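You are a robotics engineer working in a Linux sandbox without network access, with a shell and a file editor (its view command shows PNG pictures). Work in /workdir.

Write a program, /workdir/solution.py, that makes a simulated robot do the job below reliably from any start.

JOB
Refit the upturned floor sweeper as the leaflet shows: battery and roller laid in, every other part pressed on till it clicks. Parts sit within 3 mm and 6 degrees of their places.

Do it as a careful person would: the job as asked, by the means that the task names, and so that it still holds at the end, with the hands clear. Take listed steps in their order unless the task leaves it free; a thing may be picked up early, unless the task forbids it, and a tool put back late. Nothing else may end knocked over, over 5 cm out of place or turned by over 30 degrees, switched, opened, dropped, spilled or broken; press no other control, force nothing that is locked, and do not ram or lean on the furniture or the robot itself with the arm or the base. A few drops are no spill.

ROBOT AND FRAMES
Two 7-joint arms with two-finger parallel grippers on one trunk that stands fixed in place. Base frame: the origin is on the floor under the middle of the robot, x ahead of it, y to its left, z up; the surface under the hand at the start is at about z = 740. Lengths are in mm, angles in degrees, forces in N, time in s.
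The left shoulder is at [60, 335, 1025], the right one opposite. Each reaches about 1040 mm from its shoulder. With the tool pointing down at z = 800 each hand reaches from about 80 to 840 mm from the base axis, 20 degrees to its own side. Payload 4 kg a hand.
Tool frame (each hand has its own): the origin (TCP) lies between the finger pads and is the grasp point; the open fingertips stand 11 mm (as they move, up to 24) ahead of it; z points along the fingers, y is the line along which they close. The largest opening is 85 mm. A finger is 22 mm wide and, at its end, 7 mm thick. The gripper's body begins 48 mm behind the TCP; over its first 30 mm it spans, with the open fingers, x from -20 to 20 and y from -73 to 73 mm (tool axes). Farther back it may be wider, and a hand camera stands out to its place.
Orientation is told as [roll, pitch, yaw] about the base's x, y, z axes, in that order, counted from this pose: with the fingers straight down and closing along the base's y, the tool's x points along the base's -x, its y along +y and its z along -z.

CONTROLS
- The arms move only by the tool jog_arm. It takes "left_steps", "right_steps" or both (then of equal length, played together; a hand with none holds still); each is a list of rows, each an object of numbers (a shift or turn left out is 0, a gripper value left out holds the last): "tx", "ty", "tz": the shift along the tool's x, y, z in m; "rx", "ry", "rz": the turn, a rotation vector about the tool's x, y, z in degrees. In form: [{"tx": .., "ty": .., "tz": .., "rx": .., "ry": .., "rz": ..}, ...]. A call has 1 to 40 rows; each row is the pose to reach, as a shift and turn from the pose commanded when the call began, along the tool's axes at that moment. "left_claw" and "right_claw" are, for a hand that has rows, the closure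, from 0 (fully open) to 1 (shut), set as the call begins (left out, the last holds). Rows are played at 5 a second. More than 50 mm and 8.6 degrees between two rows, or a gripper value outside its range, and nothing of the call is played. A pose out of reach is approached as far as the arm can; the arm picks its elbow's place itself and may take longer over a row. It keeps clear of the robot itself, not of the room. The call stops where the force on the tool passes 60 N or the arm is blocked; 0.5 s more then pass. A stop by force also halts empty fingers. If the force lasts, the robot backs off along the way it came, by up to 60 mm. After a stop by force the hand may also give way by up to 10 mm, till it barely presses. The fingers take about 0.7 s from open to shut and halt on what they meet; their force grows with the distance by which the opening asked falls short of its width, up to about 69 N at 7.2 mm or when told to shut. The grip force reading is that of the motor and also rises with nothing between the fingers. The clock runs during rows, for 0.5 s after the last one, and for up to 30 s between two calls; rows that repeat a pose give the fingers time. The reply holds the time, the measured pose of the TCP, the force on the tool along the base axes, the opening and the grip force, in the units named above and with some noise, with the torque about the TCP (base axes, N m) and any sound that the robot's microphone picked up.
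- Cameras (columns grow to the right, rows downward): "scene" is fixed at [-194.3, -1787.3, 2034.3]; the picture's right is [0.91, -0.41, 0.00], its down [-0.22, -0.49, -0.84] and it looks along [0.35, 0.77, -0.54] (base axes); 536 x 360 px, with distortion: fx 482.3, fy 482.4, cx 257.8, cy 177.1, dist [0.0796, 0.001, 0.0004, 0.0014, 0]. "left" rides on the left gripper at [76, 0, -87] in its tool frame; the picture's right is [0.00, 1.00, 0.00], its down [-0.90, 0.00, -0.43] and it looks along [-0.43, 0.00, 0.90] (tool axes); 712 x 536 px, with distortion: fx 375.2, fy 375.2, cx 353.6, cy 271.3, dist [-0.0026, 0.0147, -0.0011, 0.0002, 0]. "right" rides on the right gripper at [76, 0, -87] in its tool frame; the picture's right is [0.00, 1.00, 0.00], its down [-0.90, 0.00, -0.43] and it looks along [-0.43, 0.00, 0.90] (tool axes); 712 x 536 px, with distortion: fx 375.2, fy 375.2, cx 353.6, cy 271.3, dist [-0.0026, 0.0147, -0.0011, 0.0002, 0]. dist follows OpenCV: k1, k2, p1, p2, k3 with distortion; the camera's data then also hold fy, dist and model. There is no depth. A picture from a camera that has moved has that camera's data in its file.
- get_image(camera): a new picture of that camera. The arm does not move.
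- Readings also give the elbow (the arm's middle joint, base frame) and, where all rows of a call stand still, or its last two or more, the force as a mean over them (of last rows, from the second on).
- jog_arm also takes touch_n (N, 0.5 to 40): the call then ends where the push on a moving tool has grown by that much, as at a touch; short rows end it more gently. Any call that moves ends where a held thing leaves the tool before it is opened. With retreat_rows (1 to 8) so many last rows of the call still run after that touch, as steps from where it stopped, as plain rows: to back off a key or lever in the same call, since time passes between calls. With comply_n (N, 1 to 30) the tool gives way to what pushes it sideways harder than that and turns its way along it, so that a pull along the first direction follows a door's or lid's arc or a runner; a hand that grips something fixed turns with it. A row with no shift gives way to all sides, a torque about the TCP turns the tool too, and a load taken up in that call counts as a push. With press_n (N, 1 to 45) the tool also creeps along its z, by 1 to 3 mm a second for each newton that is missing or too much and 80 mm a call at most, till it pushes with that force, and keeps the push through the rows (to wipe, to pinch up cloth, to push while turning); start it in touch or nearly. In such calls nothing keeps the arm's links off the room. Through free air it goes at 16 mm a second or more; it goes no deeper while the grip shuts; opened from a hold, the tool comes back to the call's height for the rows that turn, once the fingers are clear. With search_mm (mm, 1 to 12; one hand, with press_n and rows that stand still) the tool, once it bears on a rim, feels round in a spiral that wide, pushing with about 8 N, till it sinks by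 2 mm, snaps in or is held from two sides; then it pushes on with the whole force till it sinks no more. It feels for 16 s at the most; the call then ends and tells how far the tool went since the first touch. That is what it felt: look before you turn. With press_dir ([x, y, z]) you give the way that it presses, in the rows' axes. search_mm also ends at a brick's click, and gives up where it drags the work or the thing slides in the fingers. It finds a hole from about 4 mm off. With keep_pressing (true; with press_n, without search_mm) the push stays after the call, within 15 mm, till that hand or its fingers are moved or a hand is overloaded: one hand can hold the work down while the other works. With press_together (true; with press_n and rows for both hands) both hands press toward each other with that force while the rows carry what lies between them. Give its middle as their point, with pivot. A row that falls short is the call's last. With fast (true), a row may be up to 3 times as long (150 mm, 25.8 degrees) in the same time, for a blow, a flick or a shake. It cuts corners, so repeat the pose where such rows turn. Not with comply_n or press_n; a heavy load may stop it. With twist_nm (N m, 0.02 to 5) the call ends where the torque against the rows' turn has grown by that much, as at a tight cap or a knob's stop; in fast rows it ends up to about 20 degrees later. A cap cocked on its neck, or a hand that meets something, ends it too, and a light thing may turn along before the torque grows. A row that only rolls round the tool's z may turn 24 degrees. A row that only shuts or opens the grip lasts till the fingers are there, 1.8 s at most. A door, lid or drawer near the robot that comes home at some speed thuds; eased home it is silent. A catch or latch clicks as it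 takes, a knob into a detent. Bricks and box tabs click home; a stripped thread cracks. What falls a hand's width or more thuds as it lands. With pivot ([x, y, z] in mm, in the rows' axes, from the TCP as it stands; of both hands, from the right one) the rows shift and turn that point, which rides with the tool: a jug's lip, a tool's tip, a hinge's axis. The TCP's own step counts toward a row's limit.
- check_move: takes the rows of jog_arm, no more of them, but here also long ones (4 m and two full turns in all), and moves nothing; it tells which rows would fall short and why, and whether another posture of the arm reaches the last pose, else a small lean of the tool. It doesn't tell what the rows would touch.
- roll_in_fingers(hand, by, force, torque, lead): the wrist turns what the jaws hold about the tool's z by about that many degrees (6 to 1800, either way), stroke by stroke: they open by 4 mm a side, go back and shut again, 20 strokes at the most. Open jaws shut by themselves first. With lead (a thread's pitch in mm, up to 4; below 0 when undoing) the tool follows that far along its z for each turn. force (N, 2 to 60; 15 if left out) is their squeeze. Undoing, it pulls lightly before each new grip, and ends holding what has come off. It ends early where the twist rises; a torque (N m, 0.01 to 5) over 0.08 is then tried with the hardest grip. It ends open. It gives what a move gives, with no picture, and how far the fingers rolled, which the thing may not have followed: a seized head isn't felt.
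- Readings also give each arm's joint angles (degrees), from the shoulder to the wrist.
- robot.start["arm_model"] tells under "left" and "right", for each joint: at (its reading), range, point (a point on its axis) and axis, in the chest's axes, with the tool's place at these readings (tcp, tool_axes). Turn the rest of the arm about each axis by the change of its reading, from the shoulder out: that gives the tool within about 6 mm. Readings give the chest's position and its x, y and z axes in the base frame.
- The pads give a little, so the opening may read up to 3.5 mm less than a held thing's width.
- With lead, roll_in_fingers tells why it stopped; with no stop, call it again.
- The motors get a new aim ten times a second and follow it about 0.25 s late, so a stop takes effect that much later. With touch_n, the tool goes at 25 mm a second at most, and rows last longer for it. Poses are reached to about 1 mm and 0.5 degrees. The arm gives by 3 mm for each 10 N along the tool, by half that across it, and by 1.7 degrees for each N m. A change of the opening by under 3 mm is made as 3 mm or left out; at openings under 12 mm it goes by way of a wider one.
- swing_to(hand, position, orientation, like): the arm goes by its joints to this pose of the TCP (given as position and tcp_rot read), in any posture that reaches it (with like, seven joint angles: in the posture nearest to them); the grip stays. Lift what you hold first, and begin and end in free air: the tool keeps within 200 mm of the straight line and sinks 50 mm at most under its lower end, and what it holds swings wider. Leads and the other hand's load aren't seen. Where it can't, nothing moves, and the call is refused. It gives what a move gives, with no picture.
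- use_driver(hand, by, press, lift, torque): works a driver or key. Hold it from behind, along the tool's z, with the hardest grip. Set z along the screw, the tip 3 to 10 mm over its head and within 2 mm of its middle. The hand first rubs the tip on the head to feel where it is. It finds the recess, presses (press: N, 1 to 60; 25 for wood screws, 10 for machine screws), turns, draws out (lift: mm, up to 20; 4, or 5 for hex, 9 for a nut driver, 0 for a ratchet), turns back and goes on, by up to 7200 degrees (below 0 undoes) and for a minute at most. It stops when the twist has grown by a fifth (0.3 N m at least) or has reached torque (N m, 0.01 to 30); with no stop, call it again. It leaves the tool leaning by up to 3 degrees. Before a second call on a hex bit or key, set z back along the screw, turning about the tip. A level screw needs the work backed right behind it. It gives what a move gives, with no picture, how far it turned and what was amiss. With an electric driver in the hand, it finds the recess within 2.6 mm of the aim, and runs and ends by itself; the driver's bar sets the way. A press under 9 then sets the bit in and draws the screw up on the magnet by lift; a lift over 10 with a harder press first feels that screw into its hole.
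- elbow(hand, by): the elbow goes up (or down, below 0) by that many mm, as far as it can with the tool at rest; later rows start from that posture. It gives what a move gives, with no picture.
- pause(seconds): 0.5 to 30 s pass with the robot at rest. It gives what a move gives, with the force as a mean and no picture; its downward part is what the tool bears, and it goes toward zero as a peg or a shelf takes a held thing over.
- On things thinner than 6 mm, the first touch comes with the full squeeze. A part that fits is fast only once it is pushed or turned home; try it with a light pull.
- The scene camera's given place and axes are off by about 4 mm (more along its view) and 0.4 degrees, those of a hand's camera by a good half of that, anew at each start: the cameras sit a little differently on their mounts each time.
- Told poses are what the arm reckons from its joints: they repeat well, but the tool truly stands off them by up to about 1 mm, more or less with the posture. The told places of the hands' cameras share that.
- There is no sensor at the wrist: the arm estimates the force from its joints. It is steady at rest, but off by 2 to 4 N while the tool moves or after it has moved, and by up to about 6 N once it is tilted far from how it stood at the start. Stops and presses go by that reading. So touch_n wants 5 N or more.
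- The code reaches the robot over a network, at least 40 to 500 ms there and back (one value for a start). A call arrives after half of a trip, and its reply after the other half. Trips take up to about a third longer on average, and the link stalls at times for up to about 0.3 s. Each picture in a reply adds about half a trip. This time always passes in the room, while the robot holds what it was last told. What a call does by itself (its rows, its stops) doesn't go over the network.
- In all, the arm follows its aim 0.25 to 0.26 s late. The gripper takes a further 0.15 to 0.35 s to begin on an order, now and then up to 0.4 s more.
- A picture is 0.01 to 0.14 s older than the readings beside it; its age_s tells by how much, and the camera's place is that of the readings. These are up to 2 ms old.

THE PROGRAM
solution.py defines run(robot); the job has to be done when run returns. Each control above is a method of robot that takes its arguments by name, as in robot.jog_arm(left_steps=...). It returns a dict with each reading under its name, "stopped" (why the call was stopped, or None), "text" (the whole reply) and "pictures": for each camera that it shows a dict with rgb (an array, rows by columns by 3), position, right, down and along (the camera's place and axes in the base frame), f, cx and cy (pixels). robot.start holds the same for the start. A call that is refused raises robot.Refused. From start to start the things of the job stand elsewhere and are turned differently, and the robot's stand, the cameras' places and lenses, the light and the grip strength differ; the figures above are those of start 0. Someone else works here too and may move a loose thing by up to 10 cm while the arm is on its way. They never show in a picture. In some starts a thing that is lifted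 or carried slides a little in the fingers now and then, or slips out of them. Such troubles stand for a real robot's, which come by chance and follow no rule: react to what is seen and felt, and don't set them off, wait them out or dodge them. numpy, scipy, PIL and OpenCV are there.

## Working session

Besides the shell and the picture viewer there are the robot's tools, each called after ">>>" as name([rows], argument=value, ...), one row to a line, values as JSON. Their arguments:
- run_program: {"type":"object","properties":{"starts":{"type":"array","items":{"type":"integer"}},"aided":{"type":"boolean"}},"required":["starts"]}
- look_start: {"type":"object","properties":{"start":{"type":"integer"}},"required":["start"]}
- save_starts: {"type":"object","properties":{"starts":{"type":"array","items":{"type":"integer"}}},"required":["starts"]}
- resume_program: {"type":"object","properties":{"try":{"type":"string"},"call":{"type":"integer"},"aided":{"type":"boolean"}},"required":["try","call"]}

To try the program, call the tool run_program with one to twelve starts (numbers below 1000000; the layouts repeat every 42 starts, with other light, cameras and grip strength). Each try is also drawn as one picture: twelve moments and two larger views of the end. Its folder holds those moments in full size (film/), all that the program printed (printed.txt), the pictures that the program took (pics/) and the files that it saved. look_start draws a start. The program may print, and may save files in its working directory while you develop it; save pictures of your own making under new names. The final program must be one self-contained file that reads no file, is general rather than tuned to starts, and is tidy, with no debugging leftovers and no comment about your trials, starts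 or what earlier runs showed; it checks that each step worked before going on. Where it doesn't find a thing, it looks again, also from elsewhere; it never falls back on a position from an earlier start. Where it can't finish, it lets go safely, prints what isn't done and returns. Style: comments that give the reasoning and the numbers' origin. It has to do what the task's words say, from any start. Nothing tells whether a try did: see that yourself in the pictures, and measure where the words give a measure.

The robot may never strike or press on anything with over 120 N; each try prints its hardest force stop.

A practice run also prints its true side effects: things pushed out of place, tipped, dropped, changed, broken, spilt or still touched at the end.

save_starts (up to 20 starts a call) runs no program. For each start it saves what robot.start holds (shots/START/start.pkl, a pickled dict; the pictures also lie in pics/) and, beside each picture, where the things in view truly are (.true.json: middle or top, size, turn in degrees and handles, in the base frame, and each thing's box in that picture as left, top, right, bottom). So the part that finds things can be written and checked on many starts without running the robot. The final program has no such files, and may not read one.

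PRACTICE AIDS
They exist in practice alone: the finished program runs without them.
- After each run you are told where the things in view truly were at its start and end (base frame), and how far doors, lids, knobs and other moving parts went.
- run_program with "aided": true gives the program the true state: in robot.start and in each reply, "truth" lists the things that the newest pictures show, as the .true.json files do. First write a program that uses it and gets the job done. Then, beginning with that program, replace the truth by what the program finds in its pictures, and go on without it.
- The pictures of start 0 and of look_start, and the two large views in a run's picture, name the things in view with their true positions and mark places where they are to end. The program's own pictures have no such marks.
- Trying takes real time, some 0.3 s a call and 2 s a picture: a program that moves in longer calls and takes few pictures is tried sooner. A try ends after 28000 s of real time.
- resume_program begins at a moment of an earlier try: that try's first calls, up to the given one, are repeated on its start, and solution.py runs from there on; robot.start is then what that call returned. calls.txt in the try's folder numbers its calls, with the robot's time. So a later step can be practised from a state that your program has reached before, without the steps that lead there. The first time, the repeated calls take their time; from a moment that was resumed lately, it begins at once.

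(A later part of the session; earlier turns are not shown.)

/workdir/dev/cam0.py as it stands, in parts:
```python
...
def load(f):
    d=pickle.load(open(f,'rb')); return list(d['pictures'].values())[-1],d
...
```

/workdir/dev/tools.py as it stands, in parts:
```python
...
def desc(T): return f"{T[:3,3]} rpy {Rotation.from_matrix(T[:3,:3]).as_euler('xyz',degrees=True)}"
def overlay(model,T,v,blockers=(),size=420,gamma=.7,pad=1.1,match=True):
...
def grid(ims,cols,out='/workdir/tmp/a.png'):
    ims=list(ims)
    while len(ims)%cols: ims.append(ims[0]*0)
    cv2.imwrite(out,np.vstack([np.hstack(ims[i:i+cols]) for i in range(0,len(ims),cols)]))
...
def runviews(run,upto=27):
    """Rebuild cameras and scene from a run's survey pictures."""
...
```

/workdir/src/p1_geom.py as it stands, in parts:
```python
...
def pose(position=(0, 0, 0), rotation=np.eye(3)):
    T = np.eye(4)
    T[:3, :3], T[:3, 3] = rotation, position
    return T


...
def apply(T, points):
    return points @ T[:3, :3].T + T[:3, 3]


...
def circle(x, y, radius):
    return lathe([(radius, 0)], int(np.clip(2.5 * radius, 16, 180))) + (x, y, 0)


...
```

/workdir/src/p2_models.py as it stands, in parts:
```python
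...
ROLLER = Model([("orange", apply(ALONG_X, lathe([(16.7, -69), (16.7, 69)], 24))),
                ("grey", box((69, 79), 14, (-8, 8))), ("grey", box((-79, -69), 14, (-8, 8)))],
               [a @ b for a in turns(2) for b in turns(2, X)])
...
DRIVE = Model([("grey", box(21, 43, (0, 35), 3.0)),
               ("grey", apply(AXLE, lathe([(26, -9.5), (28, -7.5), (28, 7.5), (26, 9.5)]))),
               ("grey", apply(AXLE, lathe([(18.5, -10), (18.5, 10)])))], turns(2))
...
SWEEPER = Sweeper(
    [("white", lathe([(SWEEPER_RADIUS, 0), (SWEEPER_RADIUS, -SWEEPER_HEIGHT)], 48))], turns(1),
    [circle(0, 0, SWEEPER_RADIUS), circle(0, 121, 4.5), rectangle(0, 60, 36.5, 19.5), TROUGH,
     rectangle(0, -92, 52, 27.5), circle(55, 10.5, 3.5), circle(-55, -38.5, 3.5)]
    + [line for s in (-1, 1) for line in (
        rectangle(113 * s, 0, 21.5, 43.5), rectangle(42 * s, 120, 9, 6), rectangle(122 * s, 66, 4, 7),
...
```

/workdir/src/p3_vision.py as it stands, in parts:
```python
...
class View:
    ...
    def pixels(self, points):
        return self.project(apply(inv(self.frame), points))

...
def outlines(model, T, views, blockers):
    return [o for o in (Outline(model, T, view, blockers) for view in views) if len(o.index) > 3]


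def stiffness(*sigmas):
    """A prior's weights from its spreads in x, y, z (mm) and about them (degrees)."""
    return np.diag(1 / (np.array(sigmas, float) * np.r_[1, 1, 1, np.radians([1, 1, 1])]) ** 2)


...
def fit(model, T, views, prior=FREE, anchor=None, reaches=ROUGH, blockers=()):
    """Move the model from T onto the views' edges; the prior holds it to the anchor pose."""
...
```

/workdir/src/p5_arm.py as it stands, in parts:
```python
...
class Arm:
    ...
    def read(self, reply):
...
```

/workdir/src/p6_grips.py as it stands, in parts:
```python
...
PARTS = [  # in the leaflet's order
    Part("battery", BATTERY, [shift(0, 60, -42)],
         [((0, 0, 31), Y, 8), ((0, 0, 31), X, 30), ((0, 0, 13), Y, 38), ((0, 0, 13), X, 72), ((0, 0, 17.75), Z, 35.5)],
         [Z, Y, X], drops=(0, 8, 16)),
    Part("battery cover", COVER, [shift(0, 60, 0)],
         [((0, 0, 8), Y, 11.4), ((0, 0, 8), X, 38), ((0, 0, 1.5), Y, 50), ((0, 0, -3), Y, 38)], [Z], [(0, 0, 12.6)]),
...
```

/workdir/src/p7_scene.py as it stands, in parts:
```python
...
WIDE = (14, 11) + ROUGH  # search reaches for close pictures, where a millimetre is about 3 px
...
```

```bash
cd /workdir; cat > dev/sh.sh <<'E'
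#!/bin/bash
# sh.sh run from to : compact log
sed -n "/^$2 /,/^$3 /p" /workdir/runs/$1/log.txt | sed -e 's/jog_arm //; s/steps=/n/; s/ el=[0-9]*//; s/, /,/g; s/press_dir=[^ ]* //; s/get_image . camera=.*/IMG/; s/stopped in row/row/; s/the force on the tool changed by as much as was asked.*/TOUCH/; s/ t=[0-9.]*//' | cut -c1-${4:-210}
E
chmod +x dev/sh.sh; dev/sh.sh 014_start2 50 140
```

```text
50 r n8 touch_n=10 p=[692.2,-280.4,786.8] r=[-0.8,-0.5,86.8] F=[-0.7,0.1,0.0] w=31.2
51 r n1 claw=1.00 p=[692.4,-280.4,787.0] r=[-0.9,-0.5,86.8] F=[-0.2,0.0,0.3] w=12.0
52 r n13 p=[643.3,-17.4,855.5] r=[-0.2,-0.3,86.7] F=[-1.8,-0.1,0.6] w=12.0
53 IMG
# held 0.54 0.58 [-0.4,0.4,0.2,0.3,-0.7,0.3]
# sweeper 0.77 <[583.0,-14.0,809.7] [-0.2,0.2,-93.6]> [0.6,0.3]
# error [-0.2,-0.7,-16.1,-0.9,0.7,0.1]
54 r n3 p=[643.7,-17.7,849.3] r=[0.7,0.5,86.7] F=[-1.5,-1.3,0.1] w=12.0
# miss [-0.0,-0.2,-0.0]
55 r n5 touch_n=8 p=[643.8,-18.6,840.7] r=[0.5,0.5,86.7] F=[-1.2,-2.9,4.0] w=12.0
# down [-0.3,0.7,-1.5]
56 r n8 press_n=30 p=[643.6,-18.8,839.3] r=[0.4,0.2,86.7] F=[-13.1,-9.9,30.6] w=12.0 {'heard': 'snap'}
57 r n5 press_n=4 p=[643.7,-18.8,839.3] r=[0.6,0.4,86.7] F=[-3.5,-4.7,3.6] w=12.0
# pressed [-0.1,0.9,-0.1]
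58 r n1 claw=0.75 p=[643.6,-18.8,839.3] r=[0.6,0.2,86.7] F=[-0.8,-1.6,1.5] w=20.8
59 r n3 p=[644.1,-17.8,873.5] r=[0.9,0.6,86.7] F=[-1.8,-1.4,0.7] w=20.8
60 r n2 claw=0.00 p=[644.0,-16.8,893.2] r=[0.6,0.9,86.7] F=[-1.0,-0.9,1.4] w=85.1
61 IMG
# sweeper 0.81 <[583.1,-13.8,809.6] [-0.1,0.1,-93.5]> [0.5,0.2]
# refit battery cover 0.78 <[643.0,-17.6,809.5] [-3.0,0.7,-93.2]> [1.1,2.7]
# state battery cover [0.0,-0.2,-0.5,0.9,2.9,0.3] True
# state roller [-81.4,493.4,-45.2,-26.5,-22.5,-90.4] False
# route roller left 33.40 <[489.0,491.7,775.6] [31.2,0.2,173.6]> <[569.2,-13.0,813.0] [0.0,0.0,-93.5]>
62 r n23 p=[410.9,-423.6,1060.8] r=[0.1,-0.8,-112.0] F=[-0.3,-0.2,-1.0] w=85.1
63 r n5 p=[380.0,-479.4,1080.5] r=[0.0,-0.1,-90.1] F=[-0.5,0.8,-0.3] w=85.1
64 l n22 p=[491.0,510.3,819.9] r=[31.2,0.2,173.7] F=[-1.4,-1.9,1.9] w=85.1
65 IMG
# refit roller 0.76 <[487.2,480.0,757.6] [32.2,0.4,174.0]> [1.1,1.1]
66 l n5 claw=0.44 p=[490.1,507.2,801.7] r=[32.0,0.5,174.1] F=[0.4,-1.1,1.5] w=48.0
67 l n7 touch_n=10 p=[488.5,491.7,776.2] r=[32.4,0.2,173.6] F=[0.3,0.2,3.5] w=48.0
68 l n1 claw=1.00 p=[488.5,491.6,776.5] r=[32.4,0.2,173.6] F=[0.1,0.3,3.7] w=33.3
69 l n22 p=[568.9,-12.6,857.9] r=[0.2,0.6,-93.5] F=[-0.2,2.3,3.3] w=33.3
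70 IMG
# held 0.68 0.69 [-0.0,0.4,-0.9,-0.6,-0.3,-0.0]
# sweeper 0.79 <[584.4,-14.6,809.9] [-0.0,0.1,-93.5]> [1.5,0.1]
# error [1.3,-0.9,-23.9,-0.2,0.7,0.0]
71 l n3 p=[570.7,-14.2,851.2] r=[-0.5,0.0,-93.5] F=[-2.7,0.6,1.1] w=33.3
# miss [-0.4,0.5,0.0]
72 l n2 p=[570.1,-13.1,851.8] r=[-0.5,-0.1,-93.5] F=[-2.7,0.2,0.8] w=33.3
# miss [0.2,-0.5,-0.0]
73 l n2 p=[570.5,-13.8,851.6] r=[-0.5,0.0,-93.5] F=[-3.0,-1.4,0.8] w=33.3
# miss [-0.2,0.1,0.0]
74 l n7 touch_n=8 p=[570.6,-13.9,834.0] r=[-0.5,0.0,-93.5] F=[-0.8,0.2,2.4] w=33.3
# down [-0.3,0.2,-0.1]
75 l n1 claw=0.50 p=[570.7,-13.9,834.2] r=[-0.5,0.0,-93.5] F=[-0.6,0.1,3.1] w=41.9
76 l n3 p=[570.5,-13.6,869.3] r=[-0.5,0.0,-93.5] F=[-1.1,-0.4,-0.6] w=41.9
77 l n2 claw=0.00 p=[570.3,-13.3,888.7] r=[-0.4,-0.1,-93.6] F=[1.1,-1.0,0.0] w=85.1
78 IMG
# sweeper 0.86 <[584.1,-14.4,810.0] [0.0,0.1,-93.5]> [0.4,0.1]
# refit roller 0.79 <[570.5,-14.4,801.5] [-1.4,-0.5,-93.6]> [0.7,1.5]
# state roller [0.4,-0.8,-0.5,-0.4,1.5,-0.1] False
# state roller guard [-23.9,-359.4,-52.3,0.0,0.1,-89.6] False
# route roller guard right 57 <[546.3,-372.9,780.4] [-0.1,-0.0,176.8]> <[570.2,-13.5,810.0] [0.0,0.0,-93.5]>
79 l n23 p=[395.9,439.1,1065.0] r=[-0.3,0.4,105.0] F=[-0.2,-1.0,0.3] w=85.1
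80 l n4 p=[380.3,479.1,1079.8] r=[0.4,-0.1,90.0] F=[0.4,-0.7,1.7] w=85.1
81 r n16 p=[546.2,-374.9,829.1] r=[0.2,0.1,176.7] F=[-0.1,0.5,0.2] w=85.1
82 IMG
# refit roller guard 0.88 <[546.4,-373.2,757.4] [0.6,-0.0,-3.1]> [0.5,0.5]
83 r n5 claw=0.09 p=[546.5,-373.6,810.4] r=[-0.5,0.2,176.7] F=[-0.3,-1.9,0.7] w=77.1
84 r n8 touch_n=10 p=[546.6,-373.9,779.7] r=[-0.5,0.1,177.2] F=[1.0,-0.6,2.0] w=77.1
85 r n1 claw=1.00 p=[546.7,-373.8,780.1] r=[-0.5,0.1,177.3] F=[0.9,-0.9,1.9] w=56.8
86 r n17 p=[571.3,-13.2,852.2] r=[-0.3,-0.3,-93.9] F=[-1.3,0.0,0.3] w=56.8
87 IMG
# held 0.71 0.71 [-0.0,0.4,-0.6,0.3,-0.3,0.5]
# sweeper 0.81 <[583.7,-13.6,809.6] [-0.1,0.0,-93.5]> [1.0,0.1]
# error [-1.9,0.9,-20.3,0.6,-0.6,0.9]
88 r n3 p=[568.9,-12.4,842.6] r=[0.2,0.2,-92.7] F=[-0.2,-1.0,0.1] w=56.8
# miss [0.3,-0.4,0.0]
89 r n5 touch_n=8 p=[569.5,-12.4,833.8] r=[-0.2,0.3,-92.7] F=[0.2,0.3,4.0] w=56.8
# down [-0.1,-0.4,-2.1]
90 r n8 press_n=30 p=[569.5,-12.2,832.0] r=[0.0,0.3,-92.9] F=[-7.0,-4.5,29.4] w=56.8 {'heard': 'snap'}
91 r n5 press_n=4 p=[569.4,-12.2,832.0] r=[0.0,0.3,-92.9] F=[1.1,1.2,3.7] w=56.8
# pressed [-0.1,-0.6,-0.3]
92 r n1 claw=0.23 p=[569.2,-12.8,830.2] r=[0.0,0.3,-92.9] F=[0.3,-0.4,0.7] w=66.4
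93 r n3 p=[568.4,-13.1,865.4] r=[0.0,0.3,-92.9] F=[0.4,-0.9,0.5] w=66.4
94 r n2 claw=0.00 p=[568.7,-12.8,885.8] r=[0.1,0.4,-92.8] F=[0.4,-1.0,0.3] w=85.1
95 IMG
# sweeper 0.81 <[583.6,-13.8,809.5] [-0.1,0.0,-93.5]> [0.5,0.1]
# refit roller guard 0.75 <[569.7,-13.2,810.3] [0.6,-0.2,86.7]> [1.1,0.3]
# state roller guard [0.0,-0.2,0.3,0.2,0.6,0.2] True
# state drive unit [-135.4,136.2,3.6,-87.9,-22.1,27.4] False
# route drive unit left 61.00 <[446.5,265.5,793.8] [-0.6,-29.8,-148.1]> <[682.4,443.8,783.0] [90.0,0.0,-120.0]>
96 r n21 p=[381.4,-479.8,1080.0] r=[0.1,0.0,-89.9] F=[0.2,0.6,0.7] w=85.1
97 l n25 p=[461.7,274.6,838.7] r=[-0.9,-29.9,-148.1] F=[0.8,-0.3,2.3] w=85.1
98 IMG
# refit drive unit 0.77 <[454.3,233.9,778.9] [-54.7,-89.9,-3.7]> [1.5,0.6]
99 l n5 claw=0.05 p=[459.0,272.5,819.4] r=[0.0,-29.9,-148.6] F=[0.7,-1.7,3.3] w=81.3
100 l n7 touch_n=10 p=[445.9,264.8,793.9] r=[0.0,-30.2,-148.3] F=[-0.1,0.1,4.9] w=81.3
101 l n1 claw=1.00 p=[446.1,264.8,794.3] r=[0.0,-30.2,-148.3] F=[-0.6,0.1,4.1] w=60.5
102 l n22 p=[648.8,445.3,801.2] r=[-0.2,59.9,-120.3] F=[-2.5,2.4,1.9] w=60.5
103 IMG
# held 0.68 0.69 [-0.1,0.9,0.2,-0.6,0.4,0.1]
# error [-0.8,1.0,-9.1,-0.3,0.1,0.6]
104 l n3 p=[647.4,447.0,796.2] r=[0.7,59.6,-119.0] F=[-1.3,2.2,3.5] w=60.5
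105 l n4 touch_n=8 p=[647.8,447.0,791.6] r=[0.7,59.8,-119.0] F=[-1.2,2.7,6.7] w=60.5
# down [-0.2,-0.8,-2.0]
106 l n1 claw=0.18 p=[647.2,446.5,790.1] r=[0.7,59.8,-119.0] F=[-0.2,2.8,2.8] w=69.1
107 l n3 p=[632.7,420.3,807.8] r=[0.8,59.7,-118.9] F=[-1.1,3.1,2.4] w=69.1
108 l n2 claw=0.00 p=[633.0,420.5,827.3] r=[0.8,59.7,-118.9] F=[-1.2,0.5,1.0] w=85.1
# state drive unit [92.1,345.5,8.0,-26.2,-87.4,-21.0] False
# route drive unit left 20.00 <[625.6,477.6,793.7] [0.5,-60.6,-30.6]> <[590.5,99.0,775.0] [0.0,0.0,-93.5]>
109 l n32 p=[598.8,492.2,825.9] r=[1.0,-60.8,-31.2] F=[1.2,0.9,1.7] w=85.1
110 IMG
# refit drive unit 0.63 <[682.6,443.8,782.2] [89.2,0.1,-120.7]> [1.0,1.5]
111 l n5 claw=0.53 p=[604.3,490.5,810.1] r=[-0.2,-59.2,-30.3] F=[0.2,-1.5,2.0] w=40.3
112 l n7 touch_n=10 p=[626.0,477.5,794.8] r=[-0.1,-59.3,-30.8] F=[-1.2,2.1,1.3] w=40.3
113 l n1 claw=1.00 p=[626.1,477.5,794.8] r=[-0.2,-59.2,-30.8] F=[-1.0,2.4,1.8] w=17.9
114 l n30 p=[578.5,100.1,894.6] r=[0.3,30.3,176.5] F=[0.7,1.0,0.5] w=17.9
115 IMG
# held 0.67 0.67 [-0.2,1.9,-0.5,-1.9,-1.6,-0.8]
# sweeper 0.83 <[583.6,-13.7,809.8] [-0.2,-0.0,-93.5]> [0.2,0.2]
# error [1.2,1.4,-54.5,2.1,-1.2,0.3]
116 l n5 p=[578.9,98.5,878.4] r=[-2.6,31.4,175.0] F=[-0.3,-0.3,-0.6] w=17.9
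117 IMG
# held 0.69 0.66 [-0.0,0.1,-0.1,-0.2,-0.3,-0.1]
# sweeper 0.85 <[583.7,-13.9,810.1] [-0.4,-0.0,-93.5]> [0.2,0.4]
# error [-0.8,0.1,-38.2,-0.2,-0.1,0.4]
118 l n2 p=[577.5,98.9,879.0] r=[-2.2,30.9,175.7] F=[0.7,-0.9,-1.8] w=17.9
# miss [0.9,0.5,0.0]
119 l n2 p=[578.7,100.0,879.1] r=[-2.2,31.0,175.7] F=[-0.4,0.2,-1.0] w=17.9
# miss [-0.4,-0.6,0.0]
120 l n2 p=[577.9,99.0,879.5] r=[-2.2,31.0,175.7] F=[-0.9,0.4,1.3] w=17.9
# miss [0.4,0.4,-0.0]
121 l n2 p=[577.9,99.1,879.3] r=[-2.2,31.0,175.7] F=[-1.1,0.4,1.4] w=17.9
# miss [0.4,0.3,-0.0]
122 l n2 p=[578.7,100.0,878.9] r=[-2.2,31.0,175.7] F=[-1.7,2.3,-1.0] w=17.9
123 l n14 touch_n=8 p=[578.6,98.8,841.1] r=[-2.0,31.4,175.8] F=[1.0,-0.7,2.0] w=17.9
# down [-0.7,0.9,-1.0]
124 l n8 press_n=30 p=[578.1,98.7,840.3] r=[-1.8,31.7,176.1] F=[-9.3,2.6,27.8] w=17.9
125 l n5 press_n=4 p=[578.7,98.8,841.0] r=[-1.9,31.3,175.9] F=[-1.5,-1.4,2.2] w=17.9
# pressed [-0.7,0.9,-0.8]
126 l n8 press_n=45 p=[578.4,99.4,839.4] r=[-1.3,31.9,176.4] F=[-15.6,7.1,44.1] w=17.9 {'heard': 'snap'}
127 l n5 press_n=4 p=[578.6,99.5,839.4] r=[-1.1,31.7,176.5] F=[-0.1,-0.2,-1.1] w=17.9
# pressed [-1.0,1.0,0.7]
128 l n1 claw=0.68 p=[578.9,99.5,839.7] r=[-2.4,31.3,175.9] F=[0.0,0.1,2.5] w=27.2
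129 l n3 p=[560.6,98.4,869.3] r=[-2.4,31.3,175.9] F=[-1.3,1.2,0.3] w=27.2
130 l n2 claw=0.00 p=[560.5,98.4,890.1] r=[-2.3,31.4,175.8] F=[-0.5,1.2,-0.3] w=84.8
131 IMG
# sweeper 0.86 <[583.4,-13.7,810.0] [-0.2,0.1,-93.5]> [0.3,0.2]
# refit drive unit 0.77 <[588.7,97.0,780.7] [3.2,3.7,86.9]> [6.4,3.9]
# state drive unit [-1.7,-2.2,5.7,-3.5,3.4,0.3] True
# route drive unit left 20.00 <[592.5,101.0,846.3] [3.7,-3.2,176.7]> <[590.3,99.1,775.0] [0.0,0.0,-93.5]>
132 l n10 p=[595.5,102.7,896.0] r=[3.7,-3.1,177.2] F=[-1.5,1.5,1.5] w=84.8
133 IMG
# refit drive unit 0.76 <[593.7,98.5,780.4] [-1.5,0.6,86.6]> [5.3,5.6]
134 l n5 claw=0.53 p=[592.1,99.2,875.6] r=[0.5,1.2,176.7] F=[-1.8,0.5,0.2] w=40.0
135 l n7 touch_n=10 p=[591.0,100.4,846.0] r=[0.9,1.5,176.7] F=[-1.9,1.8,-0.1] w=40.0
136 l n1 claw=1.00 p=[590.8,99.5,846.3] r=[1.0,1.5,176.3] F=[-3.2,-1.8,0.8] w=18.4
137 l n6 p=[590.9,100.3,893.2] r=[-1.5,0.0,176.5] F=[-2.1,-0.6,-16.6] w=19.2
138 IMG
# held 0.38 0.63 [-0.1,-6.4,4.0,6.5,0.3,0.1]
# sweeper 0.17 <[585.9,-14.3,809.9] [-0.1,-0.3,-93.0]> [2.6,0.6]
139 l n3 p=[590.8,99.0,950.7] r=[-1.4,-0.6,176.5] F=[-0.2,0.2,-17.2] w=21.1
140 IMG
```

```bash
cd /workdir; cat >> dev/tools.py <<'E'
def recs(run): return pickle.load(open(f'/workdir/runs/{run}/rec.pkl','rb'))
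def rpy(p,r): return pose(p,Rotation.from_euler('xyz',r,degrees=True).as_matrix())
E
cat > dev/t22.py <<'E'
exec(open('/workdir/dev/tools.py').read())
V,sc,truth,sv=runviews('014_start2',27)
for n in (131,133): print([t for t in truth[n] if 'drive' in t['name'] or 'sweeper'==t['name'][-7:]])
S=rpy([583.4,-13.7,810.0],[0,0,-93.5])
ims=[]
for n in (131,133):
    T=S@PARTS[4].seats[0]
    if abs(T[1,3]-99)>10: T=S@PARTS[4].seats[1]
    ims.append(overlay(DRIVE,T,V[n],[(SWEEPER,S)],size=520,gamma=.6))
    T2=fit(DRIVE,T,[V[n]],stiffness(5,5,2,4,4,5),reaches=WIDE,blockers=[(SWEEPER,S)]); print(desc(T2))
    ims.append(overlay(DRIVE,T2,V[n],[(SWEEPER,S)],size=520,gamma=.6))
r=[k for kind,n,k in recs('014_start2') if kind=='held' and n==117][0]
ims.append(overlay(DRIVE,r['T'],V[117],size=520,gamma=.6))
grid(ims,3)
E
OMP_NUM_THREADS=1 python dev/t22.py; dev/sh.sh 014_start5 45 81
```

```text
[{'name': 'floor sweeper', 'centre': [584.0, -14.0, 775.0], 'size': [300.0, 300.0, 70.0], 'yaw': -93.0, 'tilt': 0, 'foot_top_z': [740.0, 810.0]}, {'name': 'drive unit', 'centre': [591.0, 99.0, 806.0], 'size': [42.0, 86.0, 61.0], 'yaw': 87.0, 'tilt': 0, 'foot_top_z': [775.0, 836.0]}, {'name': 'drive unit', 'centre': [487.0, -268.0, 788.0], 'size': [42.0, 86.0, 61.0], 'yaw': -3.0, 'tilt': 0, 'foot_top_z': [758.0, 819.0]}]
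[{'name': 'floor sweeper', 'centre': [584.0, -14.0, 775.0], 'size': [300.0, 300.0, 70.0], 'yaw': -93.0, 'tilt': 0, 'foot_top_z': [740.0, 810.0]}, {'name': 'drive unit', 'centre': [591.0, 99.0, 806.0], 'size': [42.0, 86.0, 61.0], 'yaw': 87.0, 'tilt': 0, 'foot_top_z': [775.0, 836.0]}, {'name': 'drive unit', 'centre': [487.0, -268.0, 788.0], 'size': [42.0, 86.0, 61.0], 'yaw': -3.0, 'tilt': 0, 'foot_top_z': [758.0, 819.0]}]
[588.64  97.   780.7 ] rpy [ -3.19  -3.66 -93.13]
[593.45  97.96 780.1 ] rpy [  1.34  -1.62 -93.41]
45 r n25 p=[661.0,-242.9,866.9] r=[4.6,11.3,111.4] F=[0.1,-1.4,1.3] w=85.1
46 r n5 p=[696.3,-213.3,839.5] r=[0.4,13.2,90.7] F=[-0.3,-0.7,0.3] w=85.1
47 IMG
# refit battery cover 0.79 <[696.3,-227.1,758.2] [2.3,-0.3,90.2]> [0.8,2.3]
48 r n5 claw=0.63 p=[698.5,-213.6,819.3] r=[2.1,14.7,90.6] F=[-0.9,-0.4,0.1] w=31.4
49 r n8 touch_n=10 p=[697.9,-221.1,789.5] r=[2.2,14.8,91.1] F=[-0.6,0.5,0.6] w=31.4
50 r n1 claw=1.00 p=[697.9,-221.2,789.6] r=[2.7,15.0,91.2] F=[-1.5,-0.1,1.0] w=12.2
51 r n28 p=[675.3,-19.8,861.4] r=[-4.5,11.3,-108.3] F=[-0.2,0.0,0.8] w=12.2
52 r n5 p=[673.4,2.6,858.2] r=[0.3,15.1,-89.5] F=[0.7,1.0,1.1] w=12.2
53 IMG
# held 0.67 0.64 [-0.5,0.1,0.1,0.4,-0.3,-0.1]
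# sweeper 0.80 <[614.6,7.9,810.7] [-0.3,-0.2,-89.6]> [1.7,0.4]
# error [0.8,0.5,-16.1,0.0,0.2,-0.2]
54 r n3 p=[674.2,3.1,852.1] r=[0.3,15.1,-89.5] F=[0.6,0.8,1.7] w=12.2
# miss [0.2,-0.7,0.0]
55 r n2 p=[674.6,1.9,852.1] r=[0.3,15.1,-89.5] F=[0.9,1.0,1.6] w=12.2
# miss [-0.2,0.5,0.0]
56 r n2 p=[674.6,2.0,852.0] r=[0.3,15.1,-89.5] F=[0.9,1.0,1.9] w=12.2
# miss [-0.2,0.4,0.0]
57 r n5 touch_n=8 p=[674.6,2.6,843.4] r=[0.1,15.1,-89.6] F=[0.0,1.0,3.4] w=12.2
# down [-0.1,-0.2,-1.1]
58 r n8 press_n=30 p=[673.9,2.9,842.0] r=[0.4,15.3,-89.5] F=[-10.5,-5.5,30.3] w=12.2 {'heard': 'snap'}
59 r n5 press_n=4 p=[674.0,3.0,842.0] r=[0.2,15.2,-89.6] F=[-0.7,0.6,4.2] w=12.2
# pressed [0.5,-0.7,0.3]
60 r n1 claw=0.75 p=[673.8,2.8,840.3] r=[0.1,15.1,-89.6] F=[0.6,0.6,1.6] w=21.8
61 r n3 p=[674.6,-7.1,875.6] r=[0.2,15.2,-89.6] F=[0.1,-0.5,1.8] w=21.8
62 r n2 claw=0.00 p=[674.1,-7.0,895.0] r=[0.1,15.2,-89.6] F=[-0.4,0.5,0.7] w=85.1
63 IMG
# sweeper 0.83 <[613.8,8.2,810.3] [-0.1,-0.0,-89.7]> [0.9,0.2]
# refit battery cover 0.80 <[673.7,8.5,810.6] [-0.0,0.2,-89.7]> [0.9,0.3]
# state battery cover [-0.0,0.0,0.6,0.2,0.0,0.0] True
# state roller [-48.4,444.4,-45.3,26.4,26.5,-88.4] False
# route roller left 33.40 <[521.2,440.8,775.1] [-33.6,-0.2,179.1]> <[599.8,8.1,813.0] [0.0,0.0,-89.7]>
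64 r n23 p=[381.2,-478.6,1082.4] r=[-0.2,-0.1,-89.8] F=[-0.8,1.4,0.8] w=85.1
65 l n23 p=[521.2,420.8,819.3] r=[-33.5,-0.2,179.3] F=[-1.8,1.0,-0.5] w=85.1
66 IMG
# refit roller 0.71 <[551.1,451.7,757.6] [-33.3,1.7,178.0]> [1.2,2.2]
67 l n5 claw=0.51 p=[519.6,425.9,800.0] r=[-33.2,1.4,177.9] F=[-1.8,1.1,-0.5] w=41.9
68 l n7 touch_n=10 p=[519.7,441.1,775.2] r=[-33.4,1.8,177.9] F=[-1.6,0.0,-0.7] w=41.9
69 l n1 claw=1.00 p=[519.9,440.9,775.8] r=[-33.6,1.9,177.9] F=[-2.9,0.4,1.7] w=33.3
70 l n22 p=[599.4,-22.6,857.8] r=[0.4,0.0,-90.0] F=[-0.8,-1.4,-0.2] w=33.3
71 IMG
# held 0.67 0.64 [2.6,0.3,1.3,-1.5,-2.8,0.1]
# sweeper 0.73 <[613.8,8.5,810.4] [0.0,-0.0,-89.6]> [0.5,0.1]
# error [0.4,-1.1,-21.5,2.8,1.8,0.4]
72 l n3 p=[600.7,-23.9,852.9] r=[-1.7,2.5,-89.5] F=[0.3,-0.2,0.1] w=33.3
73 IMG
# held 0.61 0.62 [1.3,0.0,-0.2,-0.3,-0.6,-0.1]
# sweeper 0.70 <[614.0,8.3,810.3] [-0.0,-0.0,-89.6]> [0.4,0.0]
# error [0.1,-1.8,-18.2,0.9,0.2,-0.2]
74 l n2 p=[600.3,-27.1,851.3] r=[-1.8,3.9,-89.5] F=[-1.7,-1.1,-1.4] w=33.3
# miss [0.4,0.0,0.0]
75 l n7 touch_n=8 p=[600.6,-26.8,841.2] r=[-1.7,3.2,-89.6] F=[-1.1,-0.3,1.0] w=33.3 STOP row 7 (left hand): TOUCH
# down [-0.0,-0.0,-6.8]
76 l n8 press_n=10 search_mm=5 p=[593.6,-29.0,833.9] r=[-0.4,3.2,-88.5] F=[-0.4,-0.6,0.4] w=33.3 STOP row 8 (left hand): it sank and bears again,or is held from two sides; the commanded pose is now the measured
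77 l n5 press_n=4 p=[593.6,-29.0,833.8] r=[-0.3,3.2,-88.5] F=[-1.6,0.3,3.8] w=33.3
# searched [7.1,2.2,0.6]
78 l n1 claw=0.50 p=[593.6,-29.1,833.9] r=[-0.4,3.2,-88.5] F=[-0.6,-0.6,0.3] w=42.9
79 l n3 p=[594.5,-30.4,867.5] r=[-0.3,3.2,-88.5] F=[-1.0,-0.7,-0.2] w=42.9
80 l n2 claw=0.00 p=[594.5,-31.3,887.4] r=[-0.4,3.2,-88.6] F=[-1.5,-0.6,-1.2] w=85.1
81 IMG
```

View /workdir/tmp/a.png

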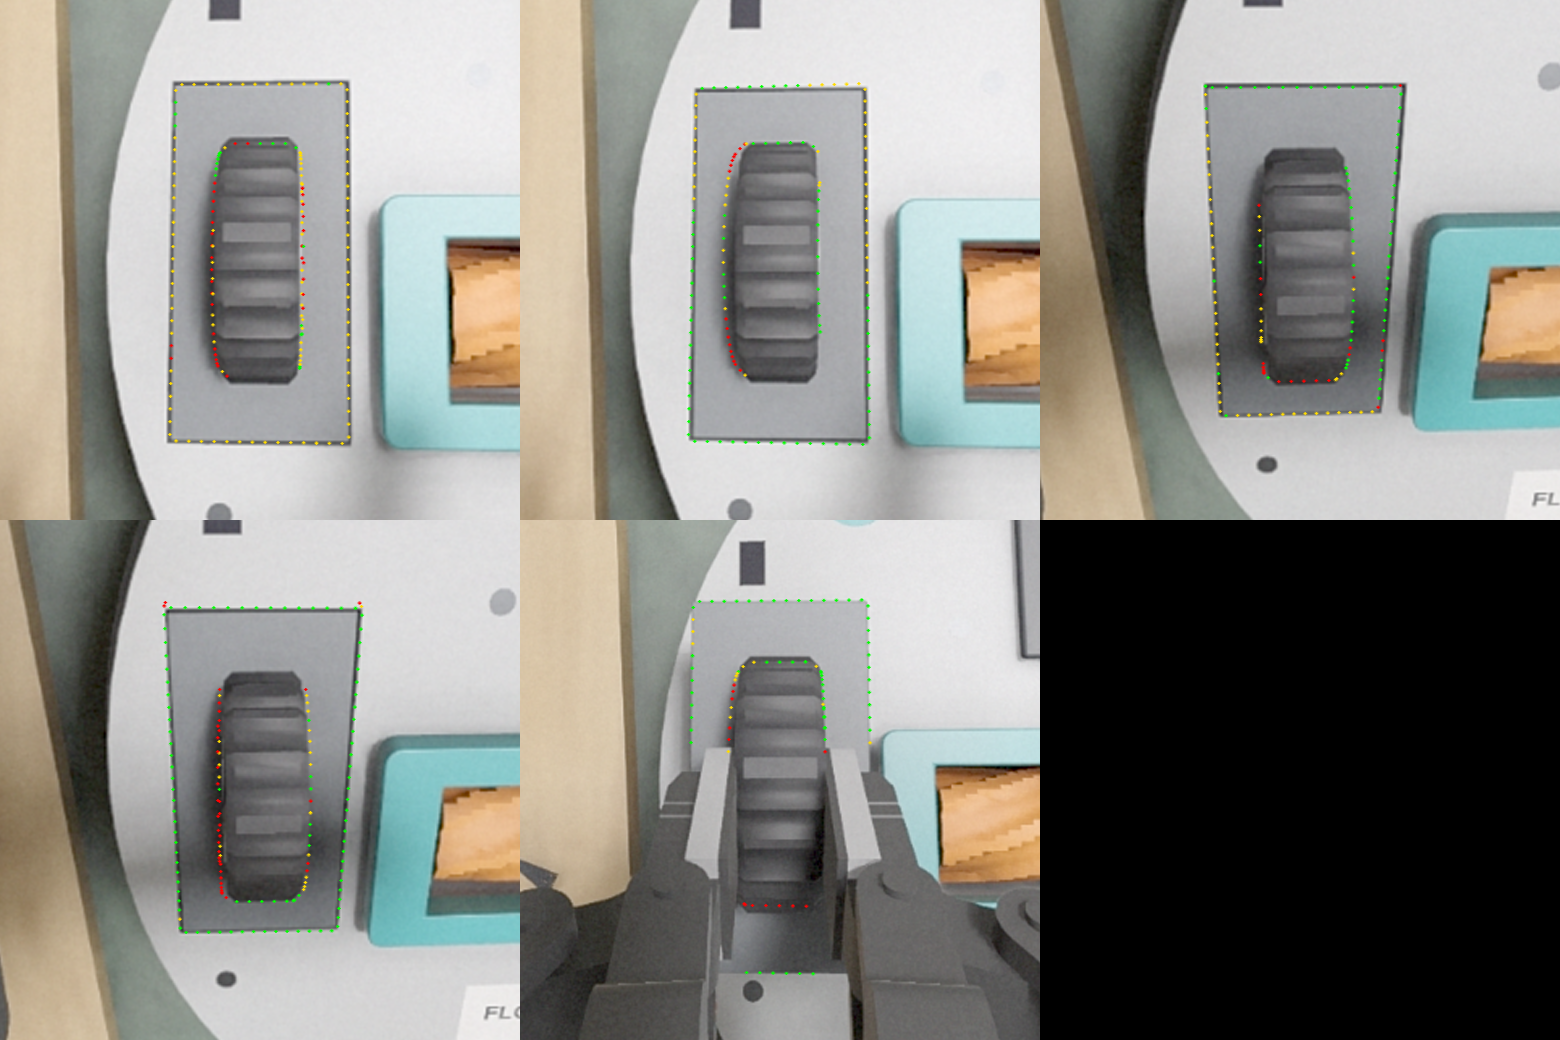

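```bash
cd /workdir; tail -8 runs/014_start5/log.txt | cut -c1-200; grep "^# found" runs/014_start5/log.txt | cut -c1-200; echo; grep -n "^#" runs/014_start3/log.txt | grep -v "miss\|# sweeper\|# error" | cut -c1-170 | tail -62
```

```text
# state roller guard [-38.4, -332.1, -42.8, -128.6, 125.4, -0.1] False
# TROUBLE no grip leads to its seat
# state roller guard [-38.4, -332.1, -42.8, -128.6, 125.4, -0.1] False
# TROUBLE no grip leads to its seat
# state roller guard [-38.4, -332.1, -42.8, -128.6, 125.4, -0.1] False
# TROUBLE no grip leads to its seat
# state roller guard [-38.4, -332.1, -42.8, -128.6, 125.4, -0.1] False
# TROUBLE no grip leads to its seat
# found 2 None 0.85 <[572.9, 296.8, 740.0] [0.0, 0.0, -87.8]> 0.78 <[594.4, -267.8, 740.0] [0.0, 0.0, 90.2]>
# found 1 None 0.74 <[887.2, -10.3, 740.0] [0.0, 0.0, 88.1]>
# found 1 roller guard 0.84 <[554.7, -330.1, 767.2] [179.8, 0.4, -179.8]>
# found 1 roller 0.80 <[551.3, 452.4, 756.7] [33.6, 0.2, -0.9]>
# found 2 side brush 0.81 <[594.4, -227.7, 757.7] [0.5, 0.6, -89.8]> 0.78 <[574.4, 261.6, 757.9] [0.5, 1.1, 152.1]>
# found 1 battery 0.76 <[676.9, 265.9, 757.6] [-0.7, 0.3, -87.7]>
# found 2 drive unit 0.77 <[467.1, 252.4, 778.3] [8.6, -89.3, -109.9]> 0.73 <[439.4, -247.1, 779.3] [-148.8, -89.6, -0.3]>
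# found 1 battery cover 0.78 <[696.0, -227.4, 759.0] [0.4, -1.4, 90.7]>
# found 1 ball castor 0.74 <[670.1, 362.5, 757.4] [5.6, 1.9, 72.3]>

97:# refit battery cover 0.80 <[632.1, -24.7, 810.8] [-0.4, -0.4, 88.1]> [1.0, 0.7]
98:# state battery cover [-0.0, -0.3, 0.8, 0.4, -0.4, -0.2] True
99:# state roller [-71.5, 384.5, -26.6, -14.3, 3.0, -11.6] False
100:# route roller left 33.40 <[488.3, 367.5, 796.6] [1.1, 14.5, 76.8]> <[558.1, -22.2, 813.0] [0.0, 0.0, -91.7]>
105:# refit roller 0.73 <[486.4, 362.3, 773.5] [4.1, -14.7, -103.2]> [2.0, 5.2]
111:# held 0.56 0.67 [0.1, 0.2, 0.1, -0.1, -3.4, -0.5]
116:# held 0.60 0.70 [-0.0, 0.0, 0.2, 0.7, -0.5, 0.0]
126:# down [0.3, 0.0, 0.5]
132:# refit roller 0.77 <[556.9, -21.8, 811.4] [-0.4, -5.1, -92.5]> [9.4, 5.2]
133:# state roller [-0.9, -0.5, 9.4, -5.1, 0.5, -0.6] False
134:# route roller right 33.40 <[555.9, -49.8, 835.9] [-0.4, -5.1, -92.5]> <[557.8, -21.3, 813.0] [0.0, 0.0, -91.8]>
138:# refit roller 0.74 <[557.3, -23.1, 811.7] [-3.5, -4.8, -92.4]> [1.4, 3.2]
144:# held 0.60 0.60 [2.1, 0.1, -1.1, 0.4, -0.3, 0.2]
149:# held 0.63 0.63 [0.3, 0.0, -0.3, 0.4, 0.1, 0.0]
159:# down [0.3, 0.2, -6.2]
162:# searched [4.8, 2.3, -2.6]
168:# refit roller 0.71 <[553.9, -25.5, 813.7] [91.6, -6.4, -92.2]> [2.7, 91.2]
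169:# state roller [-0.0, -2.4, 11.7, -1.7, 88.4, -5.0] False
170:# route roller right 33.40 <[552.3, -53.0, 837.3] [1.6, -6.4, -92.2]> <[749.0, -498.0, 756.7] [-90.0, 0.0, 150.0]>
173:# refit roller 0.74 <[554.3, -25.2, 813.0] [179.8, -6.5, -92.2]> [0.8, 88.2]
174:# TROUBLE the roller lies otherwise than planned
175:# state roller [0.3, -2.1, 11.0, -6.5, 0.4, -0.1] False
176:# route roller right 33.40 <[553.3, -52.5, 838.1] [-0.2, -6.5, -92.2]> <[554.0, -23.1, 813.0] [0.0, 0.0, -92.1]>
179:# refit roller 0.75 <[554.1, -27.6, 812.3] [-180.0, -5.2, -92.2]> [2.5, 1.3]
185:# held 0.66 0.71 [2.7, 0.1, -1.7, -0.1, 0.0, 0.1]
193:# down [0.0, 0.1, -5.8]
196:# searched [-7.4, -1.9, -5.6]
202:# refit roller 0.71 <[561.4, -23.0, 815.3] [178.4, -4.0, -95.4]> [4.2, 4.0]
203:# state roller [1.6, -6.8, 13.3, -3.8, 1.9, -1.9] False
204:# route roller right 33.40 <[562.2, -21.5, 837.2] [-1.6, -4.0, -95.4]> <[559.9, -16.1, 813.0] [0.0, 0.0, -93.5]>
207:# refit roller 0.75 <[561.3, -23.5, 813.7] [-3.3, -5.2, -95.2]> [1.7, 178.3]
208:# TROUBLE the roller lies otherwise than planned
209:# state roller [1.4, -7.4, 11.7, -5.0, 3.7, -1.9] False
210:# route roller right 33.40 <[560.0, -51.4, 838.2] [-3.3, -5.2, -95.2]> <[559.9, -16.1, 813.0] [0.0, 0.0, -93.5]>
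213:# refit roller 0.72 <[561.4, -24.9, 814.0] [-1.9, -3.3, -95.6]> [1.4, 2.4]
218:# TROUBLE the roller slipped out of the fingers
227:# found 1 roller 0.71 <[561.5, -31.0, 814.3] [-2.7, -11.1, -94.4]>
228:# state roller [1.8, -15.0, 12.3, -10.9, 3.5, -1.2] False
229:# route roller right 33.40 <[560.6, -56.2, 841.6] [-2.7, -11.1, -94.4]> <[559.7, -16.0, 813.0] [0.0, 0.0, -93.5]>
233:# refit roller 0.80 <[562.1, -28.2, 818.7] [0.4, -9.3, -94.2]> [5.2, 3.6]
239:# held 0.77 0.77 [0.6, 0.3, 1.1, 0.1, -0.9, -0.2]
245:# down [-0.5, -1.2, -5.5]
248:# searched [1.3, -6.4, 2.2]
254:# refit roller 0.76 <[558.2, -13.5, 802.7] [2.1, 0.9, -93.7]> [3.7, 2.5]
255:# state roller [-0.4, 0.4, 0.7, 0.8, -2.1, 0.0] False
256:# state roller guard [-44.6, -369.2, -51.3, -0.3, -0.3, -80.0] False
257:# route roller guard right 57 <[514.0, -382.8, 781.3] [0.4, -0.1, -173.7]> <[558.6, -13.8, 810.0] [0.0, 0.0, -93.7]>
260:# refit roller guard 0.77 <[514.0, -383.1, 759.3] [-1.4, 0.4, -173.7]> [0.7, 1.8]
266:# held 0.77 0.78 [-0.2, 0.3, 0.5, -0.2, -0.2, 0.4]
272:# down [-0.4, -0.6, -2.4]
275:# pressed [-0.3, -0.1, -0.0]
281:# refit roller guard 0.78 <[559.2, -14.0, 812.7] [5.9, 0.6, -93.7]> [2.7, 5.9]
282:# state roller guard [0.6, -0.3, 2.7, 0.2, -6.0, -0.0] True
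283:# state drive unit [-204.0, 147.4, 5.9, 87.0, 35.2, 39.8] False
284:# route drive unit left 61.00 <[404.4, 231.2, 795.1] [-1.5, -30.0, -131.5]> <[872.2, 452.4, 783.0] [90.0, 0.0, -30.0]>
288:# refit drive unit 0.78 <[377.1, 244.5, 780.0] [164.8, -89.4, -27.2]> [2.0, 0.8]
294:# held 0.71 0.71 [0.3, 0.4, -0.2, 0.6, 0.0, -0.0]
298:# down [-0.7, 0.6, -2.5]
302:# state drive unit [293.1, 353.6, 8.5, 44.2, -83.1, 49.7] False
303:# route drive unit left 20.00 <[840.0, 394.8, 794.8] [0.5, 60.1, -119.6]> <[579.8, 98.2, 775.0] [0.0, 0.0, -93.7]>
306:# refit drive unit 0.70 <[873.6, 451.3, 783.6] [-90.3, -0.4, 149.7]> [0.8, 0.7]
311:# TROUBLE the left arm did not get through: None
```

```bash
cd /workdir; dev/sh.sh 014_start3 176 186; cat > dev/t23.py <<'E'
exec(open('/workdir/dev/tools.py').read())
ims=[]
for run in ('014_start2','014_start5','014_start3'):
    V,sc,truth,sv=runviews(run,27)
    rr=[(n,k) for kind,n,k in recs(run) if kind=='held' and k['name']=='roller'][:1]
    for n,k in rr:
        v=V[n]; v.camera.error=k['error']
        print(run,n,[t for t in truth[n] if 'roller' in t['name']][:1], desc(k['expected']), desc(k['T']))
        im=(255*v.rgb[...,::-1]**.7).astype(np.uint8).copy()
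        for T,col in ((k['expected'],(255,0,0)),(k['T'],(0,255,0))):
            for o in outlines(ROLLER,T,[v],[]):
                for p in v.pixels(apply(T,o.points)): cv2.circle(im,tuple(int(x) for x in p*16),12,col,-1,cv2.LINE_AA,4)
        ims.append(cv2.resize(im[:,190:520],None,fx=1.7,fy=1.7,interpolation=cv2.INTER_CUBIC))
grid(ims,3)
E
OMP_NUM_THREADS=1 python dev/t23.py
```

```text
176 l n3 touch_n=8 p=[844.8,433.5,791.8] r=[0.3,60.2,149.7] F=[-0.1,-1.8,3.4] w=60.5
# down [-0.7,0.6,-2.5]
177 l n1 claw=0.18 p=[844.6,433.5,791.5] r=[0.2,60.2,149.5] F=[-1.1,-0.4,1.7] w=69.6
178 l n3 p=[818.3,449.2,807.0] r=[1.1,60.0,150.3] F=[0.9,0.8,0.4] w=69.6
179 l n2 claw=0.00 p=[818.3,449.9,827.2] r=[1.1,60.0,150.3] F=[0.4,-0.4,0.6] w=85.0
# state drive unit [293.1,353.6,8.5,44.2,-83.1,49.7] False
# route drive unit left 20.00 <[840.0,394.8,794.8] [0.5,60.1,-119.6]> <[579.8,98.2,775.0] [0.0,0.0,-93.7]>
180 l n31 p=[824.7,368.0,827.3] r=[-0.8,59.9,-120.6] F=[0.5,-0.7,2.1] w=85.0
181 IMG
# refit drive unit 0.70 <[873.6,451.3,783.6] [-90.3,-0.4,149.7]> [0.8,0.7]
182 l n5 claw=0.53 p=[827.9,371.8,810.5] r=[-0.5,60.3,-120.7] F=[-0.5,-1.0,1.8] w=40.2
183 l n8 touch_n=10 p=[839.9,394.3,794.6] r=[-0.5,60.3,-120.8] F=[1.1,-0.5,0.7] w=40.2
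184 l n1 claw=1.00 p=[839.9,394.3,794.8] r=[-0.5,60.4,-120.7] F=[0.8,-0.5,1.0] w=17.8
185 l n31 p=[686.2,227.6,852.2] r=[-36.4,-12.8,105.9] F=[0.1,0.0,-0.3] w=17.8 {'left hand out of reach,approached as far as the arm can': 'row 26 (row 26: joint 7 at its end (1 is at the shoulder); short by 11.
# TROUBLE the left arm did not get through: None
014_start2 70 [{'name': 'brush roller', 'centre': [569.0, -12.0, 835.0], 'size': [158.0, 33.0, 33.0], 'yaw': -93.0, 'tilt': 3, 'foot_top_z': [816.0, 853.0]}] [568.81 -12.71 835.98] rpy [  0.11   0.63 -93.54] [569.2  -12.79 836.88] rpy [  0.68   0.3  -93.53]
014_start5 71 [{'name': 'brush roller', 'centre': [599.0, 8.0, 833.0], 'size': [158.0, 33.0, 33.0], 'yaw': -90.0, 'tilt': 176, 'foot_top_z': [811.0, 855.0]}] [599.08   6.92 836.22] rpy [  0.38  -0.02 -89.93] [599.38   9.49 834.95] rpy [  1.87  -2.81 -90.12]
014_start3 71 [{'name': 'brush roller', 'centre': [557.0, -24.0, 836.0], 'size': [158.0, 33.0, 33.0], 'yaw': -92.0, 'tilt': 1, 'foot_top_z': [819.0, 853.0]}] [557.7  -21.93 835.74] rpy [ -0.1    0.33 -91.64] [557.52 -22.07 835.64] rpy [ -0.18   3.71 -91.18]
```

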